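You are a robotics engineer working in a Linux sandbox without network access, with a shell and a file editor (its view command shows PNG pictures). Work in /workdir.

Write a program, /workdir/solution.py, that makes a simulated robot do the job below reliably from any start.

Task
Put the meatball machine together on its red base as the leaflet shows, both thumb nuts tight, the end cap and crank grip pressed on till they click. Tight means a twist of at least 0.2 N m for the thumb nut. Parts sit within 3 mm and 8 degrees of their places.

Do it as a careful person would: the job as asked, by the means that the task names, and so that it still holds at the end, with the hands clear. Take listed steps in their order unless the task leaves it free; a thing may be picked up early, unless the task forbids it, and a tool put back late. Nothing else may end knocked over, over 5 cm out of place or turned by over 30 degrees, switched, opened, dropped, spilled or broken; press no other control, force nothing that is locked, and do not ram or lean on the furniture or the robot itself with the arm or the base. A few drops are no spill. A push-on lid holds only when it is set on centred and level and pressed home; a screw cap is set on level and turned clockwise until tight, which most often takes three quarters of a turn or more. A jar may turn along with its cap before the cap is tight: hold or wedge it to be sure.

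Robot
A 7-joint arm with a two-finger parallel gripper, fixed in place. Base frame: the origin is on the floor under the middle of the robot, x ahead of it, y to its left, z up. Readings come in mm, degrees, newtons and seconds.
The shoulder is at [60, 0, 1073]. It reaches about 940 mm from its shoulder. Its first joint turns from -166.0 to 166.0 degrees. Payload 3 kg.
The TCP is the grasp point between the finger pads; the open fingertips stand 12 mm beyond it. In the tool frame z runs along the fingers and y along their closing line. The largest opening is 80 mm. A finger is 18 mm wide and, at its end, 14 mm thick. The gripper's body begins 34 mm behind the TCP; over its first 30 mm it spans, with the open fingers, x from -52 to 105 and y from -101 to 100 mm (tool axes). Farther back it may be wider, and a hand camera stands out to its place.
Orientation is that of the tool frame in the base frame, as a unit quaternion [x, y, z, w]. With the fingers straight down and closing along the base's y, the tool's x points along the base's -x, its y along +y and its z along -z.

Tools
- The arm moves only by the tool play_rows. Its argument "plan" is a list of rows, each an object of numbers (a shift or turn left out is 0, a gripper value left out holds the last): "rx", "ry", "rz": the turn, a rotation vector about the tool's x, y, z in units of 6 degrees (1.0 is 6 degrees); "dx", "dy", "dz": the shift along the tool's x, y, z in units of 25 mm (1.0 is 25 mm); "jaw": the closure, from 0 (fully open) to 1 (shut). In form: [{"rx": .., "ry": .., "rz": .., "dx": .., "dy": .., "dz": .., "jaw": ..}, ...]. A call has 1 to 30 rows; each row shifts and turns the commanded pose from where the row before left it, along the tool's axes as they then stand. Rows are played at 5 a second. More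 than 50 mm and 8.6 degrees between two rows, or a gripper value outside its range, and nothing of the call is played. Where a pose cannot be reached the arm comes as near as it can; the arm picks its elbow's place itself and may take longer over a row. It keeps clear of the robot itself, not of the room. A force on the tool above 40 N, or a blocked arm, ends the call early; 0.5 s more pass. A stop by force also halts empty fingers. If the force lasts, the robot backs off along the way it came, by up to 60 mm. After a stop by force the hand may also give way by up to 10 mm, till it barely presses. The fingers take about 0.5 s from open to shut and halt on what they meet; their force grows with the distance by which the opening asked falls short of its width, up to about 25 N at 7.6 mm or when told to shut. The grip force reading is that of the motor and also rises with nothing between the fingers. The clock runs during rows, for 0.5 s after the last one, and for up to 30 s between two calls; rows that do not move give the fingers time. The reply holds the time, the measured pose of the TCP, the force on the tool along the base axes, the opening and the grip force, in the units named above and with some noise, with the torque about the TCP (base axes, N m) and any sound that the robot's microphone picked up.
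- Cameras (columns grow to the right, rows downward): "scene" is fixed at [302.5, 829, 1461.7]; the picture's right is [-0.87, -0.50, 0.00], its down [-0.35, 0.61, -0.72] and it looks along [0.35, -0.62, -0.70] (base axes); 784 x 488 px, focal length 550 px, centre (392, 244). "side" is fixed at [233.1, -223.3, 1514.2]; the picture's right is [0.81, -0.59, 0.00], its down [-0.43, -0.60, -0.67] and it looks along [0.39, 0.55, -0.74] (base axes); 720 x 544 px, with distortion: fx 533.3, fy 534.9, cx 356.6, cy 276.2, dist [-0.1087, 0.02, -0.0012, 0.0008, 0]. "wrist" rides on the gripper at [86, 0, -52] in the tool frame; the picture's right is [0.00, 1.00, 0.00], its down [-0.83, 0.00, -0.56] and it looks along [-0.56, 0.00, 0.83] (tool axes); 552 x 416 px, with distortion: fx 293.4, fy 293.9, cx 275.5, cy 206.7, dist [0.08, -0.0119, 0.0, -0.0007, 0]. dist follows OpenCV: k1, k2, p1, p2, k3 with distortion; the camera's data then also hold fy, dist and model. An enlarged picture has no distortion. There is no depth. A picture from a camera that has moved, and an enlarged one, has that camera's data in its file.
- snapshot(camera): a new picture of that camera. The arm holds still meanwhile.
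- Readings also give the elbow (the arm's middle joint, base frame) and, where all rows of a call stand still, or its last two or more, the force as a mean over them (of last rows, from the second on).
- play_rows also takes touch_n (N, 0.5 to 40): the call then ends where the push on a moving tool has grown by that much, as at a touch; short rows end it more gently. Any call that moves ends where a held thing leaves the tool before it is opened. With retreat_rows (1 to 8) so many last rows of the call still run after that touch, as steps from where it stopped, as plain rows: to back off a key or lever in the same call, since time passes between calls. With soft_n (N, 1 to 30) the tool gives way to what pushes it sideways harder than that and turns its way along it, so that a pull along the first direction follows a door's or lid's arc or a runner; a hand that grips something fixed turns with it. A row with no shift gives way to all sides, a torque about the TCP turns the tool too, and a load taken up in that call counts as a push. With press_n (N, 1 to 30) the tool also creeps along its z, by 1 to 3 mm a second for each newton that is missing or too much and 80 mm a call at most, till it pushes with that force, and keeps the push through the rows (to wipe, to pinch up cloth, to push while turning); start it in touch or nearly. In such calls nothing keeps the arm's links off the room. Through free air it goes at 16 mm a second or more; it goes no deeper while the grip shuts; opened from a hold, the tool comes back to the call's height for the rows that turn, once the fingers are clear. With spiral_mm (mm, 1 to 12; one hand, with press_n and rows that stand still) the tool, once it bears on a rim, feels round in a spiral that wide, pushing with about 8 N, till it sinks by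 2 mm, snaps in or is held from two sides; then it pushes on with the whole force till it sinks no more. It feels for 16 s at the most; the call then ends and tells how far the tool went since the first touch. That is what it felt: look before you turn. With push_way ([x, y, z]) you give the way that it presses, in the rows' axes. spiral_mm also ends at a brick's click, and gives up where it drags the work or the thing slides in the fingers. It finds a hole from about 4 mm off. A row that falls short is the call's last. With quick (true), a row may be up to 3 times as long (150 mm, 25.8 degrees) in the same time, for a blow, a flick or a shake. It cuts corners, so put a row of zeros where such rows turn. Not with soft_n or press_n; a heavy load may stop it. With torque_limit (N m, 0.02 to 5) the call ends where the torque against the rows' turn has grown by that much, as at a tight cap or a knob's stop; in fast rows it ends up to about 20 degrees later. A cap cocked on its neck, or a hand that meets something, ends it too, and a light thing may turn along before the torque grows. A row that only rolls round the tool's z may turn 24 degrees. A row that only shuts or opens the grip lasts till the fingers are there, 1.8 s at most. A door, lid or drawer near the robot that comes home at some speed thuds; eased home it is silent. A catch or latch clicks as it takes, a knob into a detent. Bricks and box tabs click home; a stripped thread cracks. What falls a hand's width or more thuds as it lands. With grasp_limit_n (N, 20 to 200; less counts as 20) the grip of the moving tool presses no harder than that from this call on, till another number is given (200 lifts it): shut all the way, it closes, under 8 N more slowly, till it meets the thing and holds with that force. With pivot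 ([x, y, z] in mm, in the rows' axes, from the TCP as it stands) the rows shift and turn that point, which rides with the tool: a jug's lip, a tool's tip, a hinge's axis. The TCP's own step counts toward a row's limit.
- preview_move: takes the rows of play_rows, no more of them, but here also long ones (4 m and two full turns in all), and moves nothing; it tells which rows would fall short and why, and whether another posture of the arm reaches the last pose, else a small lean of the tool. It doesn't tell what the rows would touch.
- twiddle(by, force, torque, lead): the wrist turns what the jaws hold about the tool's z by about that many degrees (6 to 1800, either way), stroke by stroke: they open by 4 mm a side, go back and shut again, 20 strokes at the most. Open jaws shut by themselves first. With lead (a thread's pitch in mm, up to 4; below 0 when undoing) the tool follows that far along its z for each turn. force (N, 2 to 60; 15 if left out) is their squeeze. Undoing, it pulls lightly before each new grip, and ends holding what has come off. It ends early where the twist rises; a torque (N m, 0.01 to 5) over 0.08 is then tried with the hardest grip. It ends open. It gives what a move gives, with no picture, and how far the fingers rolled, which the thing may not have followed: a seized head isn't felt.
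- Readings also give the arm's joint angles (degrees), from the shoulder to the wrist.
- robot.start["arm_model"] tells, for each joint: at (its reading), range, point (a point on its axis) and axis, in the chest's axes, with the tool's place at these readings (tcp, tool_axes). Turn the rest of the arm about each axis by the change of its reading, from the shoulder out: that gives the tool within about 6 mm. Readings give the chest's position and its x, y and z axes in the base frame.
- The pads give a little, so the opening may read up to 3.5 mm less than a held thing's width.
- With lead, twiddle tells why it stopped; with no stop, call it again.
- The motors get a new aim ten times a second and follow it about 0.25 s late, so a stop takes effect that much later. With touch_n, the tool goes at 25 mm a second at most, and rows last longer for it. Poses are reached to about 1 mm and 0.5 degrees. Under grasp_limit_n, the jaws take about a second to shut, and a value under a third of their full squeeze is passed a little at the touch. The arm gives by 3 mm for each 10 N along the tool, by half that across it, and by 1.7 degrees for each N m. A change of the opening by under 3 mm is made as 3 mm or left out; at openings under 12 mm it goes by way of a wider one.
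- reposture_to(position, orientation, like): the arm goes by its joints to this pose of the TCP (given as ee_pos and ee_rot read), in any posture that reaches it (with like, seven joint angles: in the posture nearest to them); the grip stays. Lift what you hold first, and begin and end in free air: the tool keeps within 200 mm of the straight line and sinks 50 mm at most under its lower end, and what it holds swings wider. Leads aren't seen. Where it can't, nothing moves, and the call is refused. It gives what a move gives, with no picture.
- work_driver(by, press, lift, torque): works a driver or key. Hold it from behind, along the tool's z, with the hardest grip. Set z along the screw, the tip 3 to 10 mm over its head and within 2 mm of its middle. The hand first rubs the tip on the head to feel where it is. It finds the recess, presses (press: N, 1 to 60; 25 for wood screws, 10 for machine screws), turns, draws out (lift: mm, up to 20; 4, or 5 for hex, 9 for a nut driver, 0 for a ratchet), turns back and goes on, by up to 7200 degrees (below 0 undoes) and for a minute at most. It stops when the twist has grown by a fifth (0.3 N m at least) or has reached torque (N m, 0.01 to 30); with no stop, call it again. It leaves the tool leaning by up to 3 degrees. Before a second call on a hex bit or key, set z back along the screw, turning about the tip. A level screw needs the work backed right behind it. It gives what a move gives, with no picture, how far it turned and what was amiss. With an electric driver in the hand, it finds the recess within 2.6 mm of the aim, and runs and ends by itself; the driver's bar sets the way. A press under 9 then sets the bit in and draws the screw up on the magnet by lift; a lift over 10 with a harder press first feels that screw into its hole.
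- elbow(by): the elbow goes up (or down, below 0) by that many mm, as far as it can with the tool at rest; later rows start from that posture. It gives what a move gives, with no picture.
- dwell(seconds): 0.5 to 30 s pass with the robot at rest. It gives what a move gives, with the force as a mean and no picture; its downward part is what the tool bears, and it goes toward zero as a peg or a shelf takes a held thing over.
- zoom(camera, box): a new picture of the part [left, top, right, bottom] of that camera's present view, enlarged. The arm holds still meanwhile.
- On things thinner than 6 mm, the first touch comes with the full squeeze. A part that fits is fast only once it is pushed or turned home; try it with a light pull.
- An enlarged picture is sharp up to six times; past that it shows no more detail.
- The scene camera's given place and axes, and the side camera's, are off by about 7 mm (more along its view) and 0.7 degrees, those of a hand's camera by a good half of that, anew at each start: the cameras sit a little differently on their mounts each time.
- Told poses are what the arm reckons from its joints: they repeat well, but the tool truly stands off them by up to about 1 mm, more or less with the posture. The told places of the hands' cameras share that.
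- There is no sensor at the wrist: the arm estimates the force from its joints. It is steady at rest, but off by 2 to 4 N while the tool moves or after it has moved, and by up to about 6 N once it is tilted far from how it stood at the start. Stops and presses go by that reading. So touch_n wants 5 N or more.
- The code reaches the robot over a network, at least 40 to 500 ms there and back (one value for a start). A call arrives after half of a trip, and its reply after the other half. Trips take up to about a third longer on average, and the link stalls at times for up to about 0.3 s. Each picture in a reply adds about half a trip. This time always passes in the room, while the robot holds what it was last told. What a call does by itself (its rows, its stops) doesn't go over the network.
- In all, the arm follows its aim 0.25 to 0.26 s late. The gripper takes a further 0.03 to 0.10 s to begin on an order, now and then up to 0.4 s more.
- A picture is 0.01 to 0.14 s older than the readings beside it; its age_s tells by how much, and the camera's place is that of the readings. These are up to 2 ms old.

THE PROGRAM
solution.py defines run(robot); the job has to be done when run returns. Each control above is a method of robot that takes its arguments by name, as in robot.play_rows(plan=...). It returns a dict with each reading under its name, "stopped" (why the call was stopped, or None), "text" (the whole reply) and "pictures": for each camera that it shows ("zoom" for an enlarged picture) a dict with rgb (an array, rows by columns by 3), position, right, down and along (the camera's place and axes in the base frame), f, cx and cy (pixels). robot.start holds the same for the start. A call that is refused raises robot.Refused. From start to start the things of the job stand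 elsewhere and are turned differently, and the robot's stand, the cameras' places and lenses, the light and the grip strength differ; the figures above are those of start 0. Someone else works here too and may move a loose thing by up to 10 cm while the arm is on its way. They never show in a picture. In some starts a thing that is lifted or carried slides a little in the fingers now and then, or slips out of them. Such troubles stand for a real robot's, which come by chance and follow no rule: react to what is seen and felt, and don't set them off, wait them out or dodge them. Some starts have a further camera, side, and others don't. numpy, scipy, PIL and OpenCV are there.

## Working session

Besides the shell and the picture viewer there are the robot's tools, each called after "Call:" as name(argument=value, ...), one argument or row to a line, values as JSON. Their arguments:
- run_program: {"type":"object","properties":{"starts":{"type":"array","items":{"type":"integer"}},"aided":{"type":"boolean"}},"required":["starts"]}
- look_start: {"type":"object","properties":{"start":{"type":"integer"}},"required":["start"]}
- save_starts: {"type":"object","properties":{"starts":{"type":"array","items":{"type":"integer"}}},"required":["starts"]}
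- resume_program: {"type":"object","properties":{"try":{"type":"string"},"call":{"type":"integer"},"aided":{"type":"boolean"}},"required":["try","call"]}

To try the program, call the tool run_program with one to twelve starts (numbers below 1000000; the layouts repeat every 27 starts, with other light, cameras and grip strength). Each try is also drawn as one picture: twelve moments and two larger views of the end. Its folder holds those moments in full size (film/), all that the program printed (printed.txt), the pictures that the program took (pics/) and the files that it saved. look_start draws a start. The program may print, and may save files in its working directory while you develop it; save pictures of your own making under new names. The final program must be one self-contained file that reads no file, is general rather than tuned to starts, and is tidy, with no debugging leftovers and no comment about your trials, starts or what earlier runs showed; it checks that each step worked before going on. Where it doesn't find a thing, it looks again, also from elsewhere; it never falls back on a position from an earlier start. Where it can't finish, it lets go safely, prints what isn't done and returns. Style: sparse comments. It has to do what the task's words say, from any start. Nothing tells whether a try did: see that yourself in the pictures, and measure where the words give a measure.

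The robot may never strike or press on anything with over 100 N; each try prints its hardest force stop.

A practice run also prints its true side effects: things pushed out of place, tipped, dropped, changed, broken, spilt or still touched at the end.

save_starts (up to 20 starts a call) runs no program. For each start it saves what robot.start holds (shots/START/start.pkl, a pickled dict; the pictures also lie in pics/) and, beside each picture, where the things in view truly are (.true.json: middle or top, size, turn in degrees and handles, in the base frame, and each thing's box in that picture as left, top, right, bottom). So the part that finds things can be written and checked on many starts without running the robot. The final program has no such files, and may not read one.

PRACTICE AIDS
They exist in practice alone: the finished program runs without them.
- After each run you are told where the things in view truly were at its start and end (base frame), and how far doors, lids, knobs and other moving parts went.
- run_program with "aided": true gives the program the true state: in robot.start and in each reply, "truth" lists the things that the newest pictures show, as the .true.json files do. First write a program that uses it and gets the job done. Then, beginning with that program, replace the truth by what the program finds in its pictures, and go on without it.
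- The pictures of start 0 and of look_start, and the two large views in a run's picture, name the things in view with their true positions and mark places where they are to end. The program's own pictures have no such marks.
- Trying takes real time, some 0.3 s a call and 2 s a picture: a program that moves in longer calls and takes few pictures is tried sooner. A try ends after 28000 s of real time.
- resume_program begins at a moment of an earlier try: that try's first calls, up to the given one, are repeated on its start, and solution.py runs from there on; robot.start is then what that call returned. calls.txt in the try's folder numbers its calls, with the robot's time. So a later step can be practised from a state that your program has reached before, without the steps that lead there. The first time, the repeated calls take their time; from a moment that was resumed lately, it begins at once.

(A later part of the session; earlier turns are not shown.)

```bash
cd /workdir/dev && cat p8_job.py; cat d_exp.py; cat lib.py; cat t_plan.py
```

```text
# ---------------------------------------------------------------- looking around

def box_points(shape, pose, margin=0):
    return apply(pose, list(itertools.product(*zip(shape.lo - margin, shape.hi + margin))))


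class Scout:
    WIDE = (((-250, -270, 430), (-270, -50, 0)), ((-300, 20, 450), (-250, -30, 0)), ((0, 20, 470), (0, -30, 0)),
            ((300, 20, 450), (250, -30, 0)), ((250, -270, 430), (270, -50, 0)), ((0, -290, 430), (0, -40, 0)))
    CLOSE = ((-190, -100, 270), (0, -290, 220), (190, -100, 270), (0, -60, 350))
    AREA = np.array(list(itertools.product(range(-460, 461, 20), range(-280, 241, 20), [0])))

    def __init__(self, arm):
        self.arm = arm

    @property
    def world(self):
        return self.arm.world

    def pictures(self, stations, points):
        """Pictures of some points from stations, each an eye and a target; all are in the base's frame."""
        base, views = self.world.base, []
        for eye, target in stations:
            way = base[:3, :3] @ np.subtract(eye, target)
            distance = np.linalg.norm(way)
            inward = unit((self.arm.kinematics.shoulder - apply(base, eye)) * (1, 1, 0))
            for lean in (0, 0.15, 0.3, 0.5):
                q = self.arm.vantage(apply(base, target), [unit(way) + lean * inward], (distance, 0.88 * distance))
                if q is not None:
                    with contextlib.suppress(Trouble):
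                        self.arm.travel(q)
                        views.append(self.arm.picture(apply(base, points), 2))
                    break
        return views

    def set_up(self, start):
        """Finds the base, the camera's true seat, the things that stand around and the parts."""
        def landmarks(base):
            return [(BASE, base)] + [(SHAPES[kind], base @ shift(HOMES[kind])) for kind in ('carrier plate', 'bridge bar')]

        base = find_base([View(p, Mount()) for p in start['pictures'].values()])
        if base is None:
            raise Trouble("the red base wasn't found")
        self.arm.world = World(base)
        wide = self.pictures(self.WIDE, self.AREA)
        base = find_base(wide)
        base = self.world.base = fit(landmarks(base), wide, (0.3, 0.3, 2, 6, 6, 1), play=2, fine=1) @ base
        self.world.clutter = np.r_[cloth_points(base, wide), leaflet_points(base, wide)]
        points = list(itertools.product((-100, 100), (-200, 65), (0, 20))) + [(x, 0, 195) for x in (-70, 70)]
        close = self.pictures([(eye, (0, -70, 20)) for eye in self.CLOSE], points)
        base = self.world.base = calibrate(landmarks(base), wide + close, self.arm.mount)[0]
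        self.world.clutter = np.r_[cloth_points(base, wide), leaflet_points(base, wide)]
        seek(self.world, STEPS, wide, cells_over(base, (-450, -270), (450, 210)))

    def take_stock(self, views, cells):
        """Checks the loose parts that the pictures show, and looks for those that are gone."""
        world = self.world
        for name in world.loose():
            kind, others = kind_of(name), world.things((name,))
            if support(SHAPES[kind], world.poses[name], views, others)[1] > 8 * SHAPES[kind].reach:
                worth, world.poses[name] = polish(kind, world.poses[name], views, others, (4, 4, 4, 1.5, 1.5, 1))
                if worth < 0.36:
                    del world.poses[name]
        seek(world, [name for name in STEPS if name not in world.poses], views, cells)

    def look_near(self, point):
        x, y, _ = apply(inv(self.world.base), point)
        stations = [((x + dx, y + dy, 340), (x, y, 0)) for dx, dy in ((-150, -40), (0, -170), (150, -40))]
        views = self.pictures(stations, list(itertools.product((x - 160, x + 160), (y - 160, y + 160), [0])))
        self.take_stock(views, cells_over(self.world.base, (x - 150, y - 150), (x + 150, y + 150)))

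    def look_everywhere(self):
        views = self.pictures(self.WIDE, self.AREA)
        self.take_stock(views, cells_over(self.world.base, (-450, -270), (450, 210)))

    def find(self, name, last):
        if last is not None:
            self.look_near(last)
        if name not in self.world.poses:
            self.look_everywhere()
        if name not in self.world.poses:
            raise Trouble(f"the {kind_of(name)} wasn't found")

    def resting(self, name, views, spread):
        """Fits a part where it lies. One that stands flat on the board or the table is taken to be level."""
        kind, others = kind_of(name), self.world.things((name,))
        worth, pose = polish(kind, self.world.poses[name], views, others, spread)
        if angle(pose[:3, 2], EZ) < 5 and kind != 'feed spindle':
            level = about(apply(pose, SHAPES[kind].middle), swing(pose[:3, 2], EZ)) @ pose
            merit, level = polish(kind, level, views, others, (0.02, 0.02, 2, 1, 1, 1))
            if merit > worth - 0.025:
                return merit, level
        return worth, pose


# ---------------------------------------------------------------- the job

TOUCH = 8


class Job:
    def __init__(self, robot):
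        self.start = robot.start
        self.arm = Arm(robot)
        self.scout = Scout(self.arm)
        self.shut_in = {}
        self.last_seen = {}

    @property
    def world(self):
        return self.arm.world

    @property
    def planner(self):
        return Planner(self.world, self.arm.kinematics)

    def carried(self):
        return self.arm.pose @ self.arm.held[1]

    def lose(self, name, point):
        self.last_seen[name] = point
        self.world.poses.pop(name, None)

    def take(self, plan):
        arm, world, name = self.arm, self.world, plan.name
        planned = world.poses[name]
        hold = inv(planned) @ plan.pick.tool
        arm.jaws(plan.pick.opening)
        arm.travel(plan.pick.posture)
        views = []
        for back, spread in ((APPROACH, (5, 5, 5, 3, 3, 2)), (32, (3, 3, 3, 1, 1, 1))):
            arm.creep(world.poses[name] @ hold @ shift(0, 0, -back), clear=True)
            views.append(arm.picture(box_points(shape_of(name), world.poses[name], 8)))
            worth, pose = self.scout.resting(name, views, spread)
            if worth < 0.36:
                self.lose(name, planned[:3, 3])
                raise Trouble(f'the {kind_of(name)} has moved')
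            world.poses[name] = pose
            if gap(pose @ hold, plan.pick.tool)[0] > 5 or gap(pose, planned)[1] > 10:
                raise Trouble(f'the {kind_of(name)} lies otherwise than it seemed')
        tool = world.poses[name] @ hold
        arm.creep(tool @ shift(0, 0, -24), clear=True)
        arm.settle(tool @ shift(0, 0, -24))
        if arm.creep(tool, speed=15) and gap(arm.pose, tool)[0] > 2:
            raise Trouble(f'the fingers met something at the {kind_of(name)}')
        arm.jaws(0)
        if not max(0.5, plan.grip.width - (6 if plan.grip.cost < 5 else 30)) < arm.width < plan.grip.width + 3:
            raise Trouble(f"the fingers didn't get the {kind_of(name)}")
        arm.held = name, inv(hold)
        del world.poses[name]
        arm.creep(shift(plan.lift) @ arm.pose, touch=15, clear=True)
        self.check_hold(arm.picture(box_points(shape_of(name), self.carried(), 10)))

    def check_hold(self, view):
        """Measures how the part sits in the fingers; it may have slid or swung."""
        (name, hold), tool = self.arm.held, self.arm.pose
        kind, others = kind_of(name), self.world.things()
        axes = tool @ shift(0, 0, 3)

        def fitted(start, spread):
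            pose = fit([(SHAPES[kind], start)], [view], spread, others, axes, play=0.1) @ start
            return quality(kind, pose, [view], others), pose

        best = fitted(tool @ hold, (1, 3, 1, 1, 0.4, 1))
        for swung in (0, 12, -12, 25, -25, 45, -45):
            if best[0] < 0.45 or not swung:
                other = fitted(axes @ turn(EY, swung) @ inv(axes) @ tool @ hold, (3, 8, 3, 5, 1, 5))
                best = other if other[0] > best[0] + 0.04 else best
        if best[0] < 0.25:
            raise Trouble(f"the {kind} isn't seen in the fingers")
        self.arm.held = name, inv(tool) @ best[1]
        view.blockers.append((SHAPES[kind], best[1]))

    def bring(self, goal, final):
        """Carries the held part to above a goal. Returns how it will sit there, and the hand's stand."""
        name, hold = self.arm.held
        turns = likenesses(kind_of(name))
        site, grip = self.planner.target(name, goal, final), Grip(0, inv(hold), self.arm.width + 1.5)
        stand = site.stand(grip, turns[:1]) or site.stand(grip, turns)
        if not stand:
            raise Trouble(f"the {kind_of(name)} can't be set down as it is held")
        self.arm.travel(stand.posture)
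        return stand.tool @ hold, stand, site.lift[-1]

    def let_go(self, stand, rise):
        arm = self.arm
        name, pose = arm.held[0], self.carried()
        arm.jaws(stand.opening)
        arm.held, self.world.poses[name] = None, pose
        arm.creep(shift(rise) @ arm.pose, clear=True)

    def lay_down(self, goal):
        arm, name = self.arm, self.arm.held[0]
        goal, stand, rise = self.bring(goal, False)
        self.check_hold(arm.picture(box_points(shape_of(name), self.carried(), 10)))
        tool = goal @ inv(arm.held[1])
        arm.creep(shift(8 * EZ) @ tool)
        arm.creep(shift(-2 * EZ) @ tool, speed=10)
        self.let_go(stand, rise)
        view = arm.picture(box_points(shape_of(name), self.world.poses[name], 25))
        worth, self.world.poses[name] = self.scout.resting(name, [view], (5, 5, 8, 4, 4, 1))
        if worth < 0.36:
            self.lose(name, goal[:3, 3])

    def gates(self, name, goal, views):
        """The poses in which a part passes into each of its mates, from where the pictures show them."""
        world = self.world
        drift = fit(world.machine(), views, (0.1, 0.1, 0.2, 1.2, 1.2, 0.5), play=0.2)
        gates = []
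        for mate, height in STEPS[name].gates.items():
            point = apply(drift @ world.base, (*STEPS[name].seat[:2], height))
            if mate != 'base':
                others = [(shape, drift @ pose) for shape, pose in world.things((mate,))]
                pose = drift @ world.poses[mate]
                pose = fit([(shape_of(mate), pose)], views, (0.5, 0.5, 0.5, 0.8, 0.8, 0.2), others, play=0.1) @ pose
                point = apply(pose, np.subtract((*STEPS[name].seat[:2], height), STEPS[mate].seat) * (0, 0, 1)
                              + ((65, 0, 0) if mate == 'crank' else 0))
            gates.append(frame(goal[:3, :3], point))
        return gates

    def line_up(self, name, goal, views):
        """Hovers with the held part just over its mate, till pictures show it to be in line."""
        arm, shape = self.arm, shape_of(name)
        for _ in range(4):
            gates = self.gates(name, goal, views[-2:])
            hover = shift(7 * EZ) @ gates[0] @ inv(arm.held[1])
            distance, twist = gap(arm.pose, hover)
            if distance < 1.4 and twist < 1 and len(views) > 1:
                break
            if distance > 12:
                arm.creep(frame(hover[:3, :3], (*hover[:2, 3], max(arm.pose[2, 3], hover[2, 3]))), clear=True)
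            arm.creep(hover, clear=True)
            arm.settle(hover)
            views.append(arm.picture(np.r_[box_points(shape, self.carried(), 6), box_points(shape, shift(-25 * EZ) @ gates[0], 15)]))
            self.check_hold(views[-1])
        return gates

    def lower(self, name, gates):
        """Lowers the held part through its gates. Returns how far above its seat it stopped."""
        arm, heights = self.arm, list(STEPS[name].gates.values())
        seat = shift((STEPS[name].seat[2] - heights[-1]) * EZ) @ gates[-1]
        path = [(shift(-4 * EZ) @ gates[0], 10)]
        if len(gates) > 1:
            path += [(shift((heights[1] - heights[0] + 3) * EZ) @ gates[0], 15), (shift(EZ) @ gates[1], 8)]
        if path[-1][0][2, 3] > seat[2, 3] + 12:
            path.append((shift(6 * EZ) @ seat, 20))
        path = [(pose, speed) for pose, speed in path if pose[2, 3] > seat[2, 3]] + [(shift(-2.5 * EZ) @ seat, 10)]
        for pose, speed in path:
            if arm.creep(pose @ inv(arm.held[1]), speed=speed):
                break
        return self.carried()[2, 3] - seat[2, 3]

    def put_in(self, goal):
        arm, name = self.arm, self.arm.held[0]
        goal, stand, rise = self.bring(goal, True)
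        views = [arm.picture(np.r_[box_points(shape_of(name), self.carried(), 6), box_points(shape_of(name), goal, 30)])]
        self.check_hold(views[0])
        for _ in range(3):
            gates = self.line_up(name, goal, views)
            short = self.lower(name, gates)
            if short < 2 or kind_of(name) in ('thumb nut', 'end cap', 'crank grip'):
                break
            arm.creep(shift((gates[0][2, 3] + 7 - self.carried()[2, 3]) * EZ) @ arm.pose, touch=15, clear=True)
            views = [arm.picture(box_points(shape_of(name), self.carried(), 25))]
            self.check_hold(views[0])
        else:
            raise Trouble(f"the {kind_of(name)} didn't go in")
        if kind_of(name) == 'thumb nut':
            self.tighten()
        if kind_of(name) in ('end cap', 'crank grip'):
            for force in (10, 20, 30):
                self.arm.play([{'dz': 0.0}] * 8, press_n=force)
            self.arm.aim = self.arm.pose
        self.let_go(stand, rise)
        self.inspect(name)

    def square_up(self):
        """Turns the spindle till the flats of its square face along the base."""
        arm, name = self.arm, 'feed spindle'
        seat = self.world.seat(name)
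        site = Site(self.world, arm.kinematics, name, seat, 45 * EZ, False)
        stand = site.stand(Grip(0, shift(0, 0, 116) @ DOWN, 8), likenesses(name)[::6])
        arm.jaws(stand.opening)
        arm.travel(stand.posture)
        arm.creep(stand.tool, clear=True)
        for _ in range(3):
            arm.jaws(0)
            if arm.width < 8.2:
                break
            arm.line(stand.tool @ turn(EZ, 25))
            arm.jaws(stand.opening)
            arm.line(stand.tool)
        arm.jaws(stand.opening)
        arm.creep(shift(45 * EZ) @ arm.pose, clear=True)

    def tighten(self):
        for _ in range(4):
            reply = self.arm.call('twiddle', by=1800, force=20, torque=0.26, lead=1)
            self.arm.aim = self.arm.pose
            if reply['stopped']:
                break

    def inspect(self, name):
        """Checks in a picture that a part sits in its place, and notes it as fitted."""
        world, kind = self.world, kind_of(name)
        seat = world.seat(name)
        view = self.arm.picture(box_points(SHAPES[kind], seat, 30))
        left = world.poses.pop(name)
        drift = fit(world.machine(), [view], (0.1, 0.1, 0.2, 1.2, 1.2, 0.5), [(SHAPES[kind], left)], play=0.2)
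        others = [(shape, drift @ pose) for shape, pose in world.things()]
        start = frame(swing(left[:3, 2], EZ)[:3, :3] @ left[:3, :3], (drift @ seat)[:3, 3])
        worth, pose = polish(kind, start, [view], others, (1.5, 1.5, 3, 1, 1, 0.7))
        world.poses[name] = inv(drift) @ pose
        world.fitted.append(name)

    def advance(self, name):
        """Makes one move toward having a part in its place."""
        for other in [other for other in STEPS if other not in self.world.poses]:
            self.scout.find(other, self.last_seen.get(other))
        if name == 'crank':
            self.square_up()
        planner, plan = self.planner, None
        self.shut_in.pop(name, None)
        for other, cost in list(self.shut_in.items()):
            source = planner.source(other)
            plan = planner.hardship(source) < cost - 2 and planner.lay_aside(source)
            if plan:
                del self.shut_in[other]
                break
        plan = plan or planner.next_move(name)
        if not plan:
            raise Trouble(f"no way was found to take the {kind_of(name)}")
        self.take(plan)
        (self.put_in if plan.final else self.lay_down)(plan.goal)

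    def assemble(self):
        for name in STEPS:
            while name not in self.world.fitted:
                self.advance(name)

    def run(self):
        self.scout.set_up(self.start)
        self.shut_in = self.planner.shut_in()
        self.assemble()


def run(robot):
    Job(robot).run()

import time
np.set_printoptions(precision=2, suppress=True, linewidth=200)
def run(robot):
    f = open('log.txt', 'w'); t0 = time.time()
    def say(tag, r):
        print('%.0f/%.0f' % (r.get('t', 0), time.time() - t0), tag, np.array(r['ee_pos']), 'q7 %.0f' % r['joint angles'][6], 'F', np.array(r['ft_force']), 'T', np.array(r['ft_torque']), 'w', r['width'], r['stopped'] or '', [l for l in r['text'].split('\n') if 'sound' in l or 'press' in l], file=f, flush=True)
        return r
    def truth():
        r = robot.zoom(camera='scene', box=[250, 100, 550, 350])
        print('     ', [(t['name'][:5], t['centre'], t['yaw']) for t in r['truth'] if t['name'] == 'machine base' or t['name'] == 'thumb nut' and t['centre'][2] > 900], file=f, flush=True)
    def roll(tag, deg, per=24, **o):
        n = max(1, math.ceil(abs(deg) / per))
        return say(tag, robot.play_rows(plan=[{'rz': deg / n / 6}] * n, **o))
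    def jaw(w): return say('jaw', robot.play_rows(plan=[{'jaw': 1 - w / 80}]))
    r = robot.start
    r = roll('back', -195 - r['joint angles'][6])
    r = roll('catch', 96, 24, press_n=5); truth()
    total = 0
    def regrip(dz):
        jaw(34); r = roll('back', -195 - 105 + (105 - q7())); 
        say('down', robot.play_rows(plan=[{'dz': dz / 25}]))
        return jaw(0)
    last = [r]
    _say = say
    def say(tag, r):
        last[0] = r; return _say(tag, r)
    def q7(): return last[0]['joint angles'][6]
    for k in range(14):
        a = q7()
        r = roll('turn', 105 - a, torque_limit=0.25); total += q7() - a; print('total', total, file=f)
        if r['stopped']:
            truth()
            if total > 1700: break
        if q7() > 90:
            if total > 1850: regrip(0.8); break
            regrip(0.8)
    truth()
    hit = 0
    for k in range(30):
        if q7() > 90: regrip(0.5)
        r = roll('step', 8 if hit else 30, 8, torque_limit=0.25 if not hit else 1.0)
        if r['stopped'] or hit:
            hit += 1
            T = [robot.play_rows(plan=[{'dz': 0}] * 2)['ft_torque'][2] for _ in range(2)]
            print('     T', T, robot.dwell(seconds=0.5)['ft_torque'], file=f); truth()
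        if hit > 5: break
    jaw(34); truth()
    r = robot.twiddle(by=90, force=25, torque=0.3); say('twiddle', r); truth()
import pickle,glob,sys,time,json,os
for f in sorted(glob.glob('/workdir/dev/p[0-9]*.py')): exec(compile(open(f).read(),f,'exec'))
sys.path.insert(0,'/workdir/dev'); from mont import mont
np.set_printoptions(precision=2,suppress=True,linewidth=170)
def draw(v,items,step=1.5,col=(0,255,0)):
    S=2; im=cv2.resize(v.rgb,None,fx=S,fy=S,interpolation=cv2.INTER_CUBIC)
    for sh,T in items:
        for u in v.outline(sh,T,step)[1]: cv2.circle(im,tuple(np.round((u*S+.5)*4).astype(int).tolist()),4,col,-1,cv2.LINE_AA,2)
    return cv2.resize(im,None,fx=1/S,fy=1/S,interpolation=cv2.INTER_AREA)
def truth(s):
    T={}
    for f in glob.glob(f'/workdir/shots/{s}/pics/*.true.json'):
        for t in json.load(open(f))['things']: T[(t['name'],tuple(t['centre']))]=t
    return list(T.values())
def true_base(s):
    c=[t for t in truth(s) if t['name']=='carrier plate'][0]
    return shift(c['centre'][0],c['centre'][1],750)@turn(EZ,c['yaw'])@shift(0,107,0)
def mkview(d,mount):
    T=d['told']
    v=View(dict(rgb=d['rgb'],right=T[:3,0],down=T[:3,1],along=T[:3,2],position=T[:3,3],f=d['focal'][0],fy=d['focal'][1],cx=d['centre'][0],cy=d['centre'][1]),mount)
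    v.blockers=[(fingers(round(d['width'])),d['tool'])]; v.tag=d['tag']; v.tool=d['tool']
    return v
def survey(s):
    D=pickle.load(open(glob.glob(f'/workdir/runs/00[67]_start{s}/survey.pkl')[0],'rb'))
    m=Mount(); return D['base'],[mkview(d,m) for d in D['views']],m
def ringfit(shape,sets,slack=.5):
    """per lathe vertex: dr,dz"""
    R=[]
    for V,T in sets:
        for v in V:
            rows=v.evidence([(shape,T)],2.5)
            if len(rows)<5: continue
            st=descend(rows,rows[:,3:6],np.full(3,8.0),np.zeros(3),np.zeros(3),[.7,.5,.5])
            rows[:,7:11]-=(rows[:,3:6]@st)[:,None]
            rows[:,:3]=apply(inv(T),rows[:,:3]); rows[:,3:6]=rows[:,3:6]@T[:3,:3]; R.append(rows)
    R=np.concatenate(R)
    for so in (*shape.solids,*shape.holes):
        if isinstance(so,Lathe):
            d=R[:,:2]-so.at[:2]; r=np.hypot(*d.T)
            for r0,z0 in so.outline:
                k=(abs(r-r0)<.01)&(abs(R[:,2]-z0)<.01)
                if k.sum()<20: continue
                J=np.c_[np.sum(d[k]/r[k,None]*R[k,3:5],1),R[k,5]]
                st=descend(R[k],J,np.full(2,1.),np.zeros(2),np.zeros(2),np.geomspace(1.2,slack*.7,20))
                print(f'  at {so.at[0]:.0f} r {r0:.1f} z {z0:.1f} -> {r0+st[0]:.2f} {z0+st[1]:.2f} n {k.sum()} agree {agreement(R[k],J@st,slack).max(1).mean():.2f}')
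        elif isinstance(so,Block):
            for z0 in (so.lo[2],so.hi[2]):
                k=(abs(R[:,2]-z0)<.01)&np.all((R[:,:2]>so.lo[:2]-.01)&(R[:,:2]<so.hi[:2]+.01),1)&np.any((abs(R[:,:2]-so.lo[:2])<.01)|(abs(R[:,:2]-so.hi[:2])<.01),1)
                if k.sum()<20: continue
                J=np.c_[(abs(R[k,0]-so.lo[0])<.01)*R[k,3],(abs(R[k,0]-so.hi[0])<.01)*R[k,3],(abs(R[k,1]-so.lo[1])<.01)*R[k,4],(abs(R[k,1]-so.hi[1])<.01)*R[k,4],R[k,5]]
                st=descend(R[k],J,np.full(5,1.),np.zeros(5),np.zeros(5),np.geomspace(1.2,slack*.7,20))
                print('  block',so.lo,so.hi,'z',z0,'->',np.r_[so.lo[0],so.hi[0],so.lo[1],so.hi[1],z0]+st,k.sum(),f'{agreement(R[k],J@st,slack).max(1).mean():.2f}')
def calibrated(s):
    b0,V,m=survey(s); P,m.fix=pickle.load(open(f'/tmp/cal{s}.pkl','rb')); return V,P
def loadv(run,n):
    m=pickle.load(open(f'/workdir/runs/{run}/v{n:03d}.pkl','rb')); mt=Mount(); mt.fix=m['fix']
    m['rgb']=cv2.imdecode(m['png'],1); v=mkview(m,mt)
    w=World(m.get('board',m['base'])); w.base=m['base']; w.poses=dict(m['poses']); w.fitted=list(m['fitted'])
    if m['held']: v.blockers.append((shape_of(m['held'][0]),m['tool']@m['held'][1]))
    return v,w,m
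from lib import *
for s in map(int,sys.argv[1:]):
    V,P=calibrated(s); b=P[0]; w=World(b); w.poses=pickle.load(open(f'/tmp/found{s}.pkl','rb')); w.clutter=np.r_[cloth_points(b,V[:6]),leaflet_points(b,V[:6])]
    if 'feed spindle' not in w.poses: w.poses['feed spindle']=b@shift(-230,-35,0)
    K=Kinematics(pickle.load(open(f'/workdir/shots/{s}/start.pkl','rb'))); pl=Planner(w,K); o=f'{s}:'
    def show(p):
        g=p.grip.pose
        w.poses[p.name]=p.goal@p.grip.pose@inv(p.pick.tool)@w.poses[p.name]
        return f' {"" if p.final else "ASIDE-"}{p.name.split()[-1][:4]} {p.cost:.1f}/t{angle(g[:3,2],-EZ):.0f}'+('*' if p.lift[2]<49.9 else '')+(f'w{p.grip.width}' if p.grip.cost>4 else '')
    t0=time.time(); shut=pl.shut_in(); o+=str({k:round(float(v),1) for k,v in shut.items()})+'(%.0fs)'%(time.time()-t0)
    for n,(at,entry) in STEPS.items():
        t0=time.time(); goal=b@shift(at); top=max(apply(inv(b),w.cloud(w.loose())[:-len(w.clutter)])[:,2].max(),0)+12
        for m in list(shut):
            src=pl.source(m)
            if m==n: del shut[m]
            elif pl.hardship(src)<shut[m]-2 and (p:=pl.lay_aside(src)): o+=' EARLY'+show(p); del shut[m]
        for k in range(4):
            p=pl.next_move(n)
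            if not p: o+=f' [{n} NONE]'; w.poses[n]=goal; break
            o+=show(p)
            if p.final: break
        if time.time()-t0>16: o+='(%.0fs)'%(time.time()-t0)
        w.fitted.append(n)
    print(o,flush=True)
```

```bash
cd /workdir && ls runs | tail -8 && cut -c1-230 runs/014_start5/log.txt | head -90; grep -h "grasp_force" runs/*/calls.txt 2>/dev/null | head -3; head -5 runs/012_start5/calls.txt
```

```text
008_start8
009_start5
009_start9
010_start5
011_start5
012_start5
013_start5
014_start5
580/3 back [575.  194.1 952.5] q7 -194 F [-0.3 -2.6 -0.5] T [ 0.27  0.1  -0.02] w 25.1  []
582/16 catch [574.9 194.3 946.5] q7 -100 F [-0.4 -2.1  4.1] T [0.2  0.16 0.07] w 25.1  []
      [('thumb', [575.0, 194.0, 939.0], 84.0), ('machi', [575.0, 260.0, 844.0], -90.0)]
586/41 turn [575.  193.6 945.8] q7 102 F [ 0.4 -0.4  3.1] T [ 0.17  0.02 -0.01] w 25.1  []
total 201.6
587/46 jaw [575.  193.3 944.7] q7 102 F [ 0.5 -2.7  1.2] T [ 0.42 -0.02  0.12] w 33.8  []
590/49 back [575.2 194.4 944.8] q7 -191 F [-0.6 -1.  -0.2] T [ 0.15 -0.03 -0.07] w 33.8  []
591/50 down [575.3 193.6 943.9] q7 -191 F [-1. -2.  1.] T [ 0.24 -0.12 -0.04] w 33.8  []
592/57 jaw [575.2 193.8 943.9] q7 -190 F [-1.2 -1.1  1.2] T [ 0.24 -0.15 -0.09] w 25.1  []
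599/107 turn [575.2 194.  943.2] q7 100 F [-1.1 -1.6  1.3] T [ 0.23 -0.32  0.01] w 25.1  []
total 492.1
601/112 jaw [575.1 194.1 944.1] q7 100 F [-0.4 -1.3  1.8] T [ 0.22 -0.02 -0.05] w 34.2  []
604/115 back [575.1 193.9 943.9] q7 -190 F [ 0.1 -1.9  0.6] T [ 0.31  0.1  -0.15] w 34.2  []
605/116 down [575.2 194.  942.9] q7 -190 F [-0.2 -1.5  0. ] T [ 0.23 -0.08 -0.03] w 34.2  []
606/121 jaw [575.1 194.1 943.1] q7 -190 F [ 0.  -1.3  0.3] T [ 0.25 -0.03 -0.06] w 25.5  []
613/168 turn [575.  194.2 942.4] q7 99 F [ 0.6 -1.  -2.9] T [ 0.36  0.1  -0.13] w 25.5  []
total 781.3
615/173 jaw [574.9 194.1 943.2] q7 100 F [-1.   0.1  1.1] T [-0.03 -0.03 -0.09] w 34.2  []
618/176 back [574.9 193.6 943.9] q7 -191 F [ 1.1 -1.9  1.1] T [ 0.24  0.21 -0.15] w 34.2  []
620/176 down [575.2 193.8 942.7] q7 -190 F [ 1.9 -1.6  0.5] T [ 0.14  0.22 -0.08] w 34.2  []
621/180 jaw [575.2 193.8 942.9] q7 -190 F [ 1.8 -1.5  0.5] T [ 0.13  0.22 -0.08] w 25.1  []
627/222 turn [575.  193.9 942.1] q7 100 F [ 0.5 -1.4 -0.5] T [ 0.18 -0.08 -0.1 ] w 25.1  []
total 1071.6
629/227 jaw [575.3 193.9 942.6] q7 100 F [-0.2 -1.4 -0.3] T [ 0.1   0.11 -0.07] w 33.8  []
632/230 back [575.7 193.3 942.7] q7 -190 F [ 1.  -1.4 -0.7] T [ 0.36  0.07 -0.1 ] w 33.8  []
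633/231 down [575.2 193.4 941.3] q7 -190 F [ 0.6 -3.4 -0.4] T [ 0.44  0.1  -0.16] w 33.8  []
635/238 jaw [575.  193.7 941.4] q7 -190 F [-1.1 -2.5  0.3] T [ 0.38  0.03 -0.03] w 24.7  []
640/284 turn [575.  193.9 940.9] q7 100 F [ 1.2 -0.7  0.1] T [ 0.11  0.13 -0.02] w 24.7  []
total 1361.3
642/290 jaw [575.2 193.9 941.7] q7 100 F [ 0.6 -0.7  0.3] T [0.12 0.2  0.01] w 33.8  []
645/293 back [575.7 193.3 942.4] q7 -190 F [ 1.4 -2.2  0. ] T [ 0.22  0.26 -0.03] w 33.8  []
646/294 down [575.5 193.6 941.3] q7 -190 F [ 1.7 -2.9  0.3] T [ 0.26  0.16 -0.01] w 33.8  []
647/301 jaw [575.3 194.  941.4] q7 -190 F [-0.5 -1.9  1.1] T [0.33 0.1  0.  ] w 24.7  []
651/338 turn [574.8 194.1 940.8] q7 100 F [ 3.1 -1.8  0.2] T [ 0.32  0.23 -0.06] w 24.7  []
total 1651.1
652/346 jaw [574.8 194.1 940.8] q7 100 F [ 2.  -2.3  0.3] T [ 0.31  0.2  -0.04] w 33.8  []
656/349 back [575.1 194.2 940.8] q7 -190 F [-0.5 -2.7  0.7] T [0.25 0.06 0.02] w 33.8  []
657/350 down [575.2 193.9 939.8] q7 -190 F [ 0.6 -3.1  1.5] T [0.25 0.12 0.06] w 33.8  []
658/356 jaw [575.3 193.9 939.8] q7 -190 F [ 0.8 -3.1  1.5] T [0.24 0.13 0.06] w 25.1  []
662/395 turn [574.9 193.9 939. ] q7 100 F [-0.5 -0.6 -2.3] T [ 0.15 -0.17  0.04] w 25.1  []
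total 1940.6
665/402 jaw [575.2 193.8 940.1] q7 100 F [ 0.4 -1.5  0.2] T [ 0.3  -0.01  0.07] w 33.8  []
668/406 back [575.3 193.3 940. ] q7 -190 F [ 0.5 -2.5  0.3] T [ 0.12  0.09 -0.04] w 33.8  []
669/407 down [574.7 194.1 939.2] q7 -190 F [ 0.4 -2.4  0.6] T [0.19 0.11 0.  ] w 33.8  []
670/413 jaw [574.9 193.8 939.3] q7 -190 F [ 0.9 -3.   0.7] T [ 0.18  0.   -0.01] w 25.1  []
      [('thumb', [575.0, 194.0, 933.0], -91.0), ('machi', [575.0, 260.0, 844.0], -90.0)]
673/431 step [574.9 193.7 939.2] q7 -161 F [ 1.5 -1.8  2.2] T [ 0.08  0.19 -0.07] w 25.1  []
675/446 step [574.8 193.7 939.1] q7 -131 F [ 0.8 -1.   1.3] T [0.11 0.15 0.13] w 25.1  []
677/466 step [574.8 193.7 939. ] q7 -101 F [ 0.2  0.2 -1.9] T [0.11 0.05 0.1 ] w 25.1  []
679/481 step [574.8 193.8 939.7] q7 -72 F [-0.7 -1.4 -0.7] T [ 0.17  0.05 -0.09] w 25.1  []
680/494 step [575.  194.  939.6] q7 -65 F [-1.1 -1.3  0.7] T [ 0.15 -0.14 -0.12] w 24.7 stopped in row 3: the torque grew by the amount asked; the commanded pose is now the measured one []
     T [-0.01, 0.03] [0.19, -0.19, 0.02]
      [('thumb', [575.0, 194.0, 933.0], 161.0), ('machi', [575.0, 260.0, 844.0], -90.0)]
686/555 step [575.  194.2 939.5] q7 -58 F [ 0.1 -1.8  3.5] T [0.11 0.09 0.36] w 24.7  []
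     T [0.31, 0.25] [0.24, 0.08, 0.16]
      [('thumb', [575.0, 194.0, 933.0], 155.0), ('machi', [575.0, 260.0, 844.0], -90.0)]
692/607 step [575.1 194.2 939.4] q7 -50 F [ 0.4 -1.3  4.4] T [0.17 0.03 0.34] w 25.1  []
     T [0.19, 0.21] [0.08, -0.04, 0.09]
      [('thumb', [575.0, 194.0, 933.0], 150.0), ('machi', [575.0, 260.0, 844.0], -90.0)]
697/653 step [575.1 194.1 939.2] q7 -42 F [ 1.  -2.3  4. ] T [0.41 0.07 0.19] w 25.5  []
     T [0.13, 0.12] [0.37, -0.13, 0.07]
      [('thumb', [575.0, 194.0, 933.0], 150.0), ('machi', [575.0, 260.0, 844.0], -90.0)]
702/699 step [575.1 194.2 939. ] q7 -34 F [ 0.7 -1.5  3.5] T [0.22 0.1  0.03] w 25.1  []
     T [-0.03, 0.0] [0.24, 0.19, -0.14]
      [('thumb', [575.0, 194.0, 933.0], 150.0), ('machi', [575.0, 260.0, 844.0], -90.0)]
708/747 step [574.9 193.9 938.9] q7 -26 F [ 0.4 -2.5  1.6] T [0.32 0.05 0.16] w 24.7  []
     T [0.01, 0.1] [0.17, 0.01, 0.0]
      [('thumb', [575.0, 194.0, 933.0], 150.0), ('machi', [575.0, 260.0, 844.0], -90.0)]
714/797 jaw [574.9 193.9 938.9] q7 -26 F [ 0.6 -2.1  1.2] T [0.23 0.04 0.01] w 33.8  []
      [('thumb', [575.0, 194.0, 933.0], 150.0), ('machi', [575.0, 260.0, 844.0], -90.0)]
736/942 twiddle [574.8 193.9 938.7] q7 36 F [ 0.8 -3.7  0.7] T [0.43 0.16 0.03] w 38.8 the twist at the wrist rose to the torque asked for []
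      [('thumb', [575.0, 194.0, 933.0], 150.0), ('machi', [575.0, 260.0, 844.0], -90.0)]
1 4.3 s reposture_to
2 4.7 s zoom
3 5.2 s zoom
4 5.7 s zoom
5 6.2 s zoom
```

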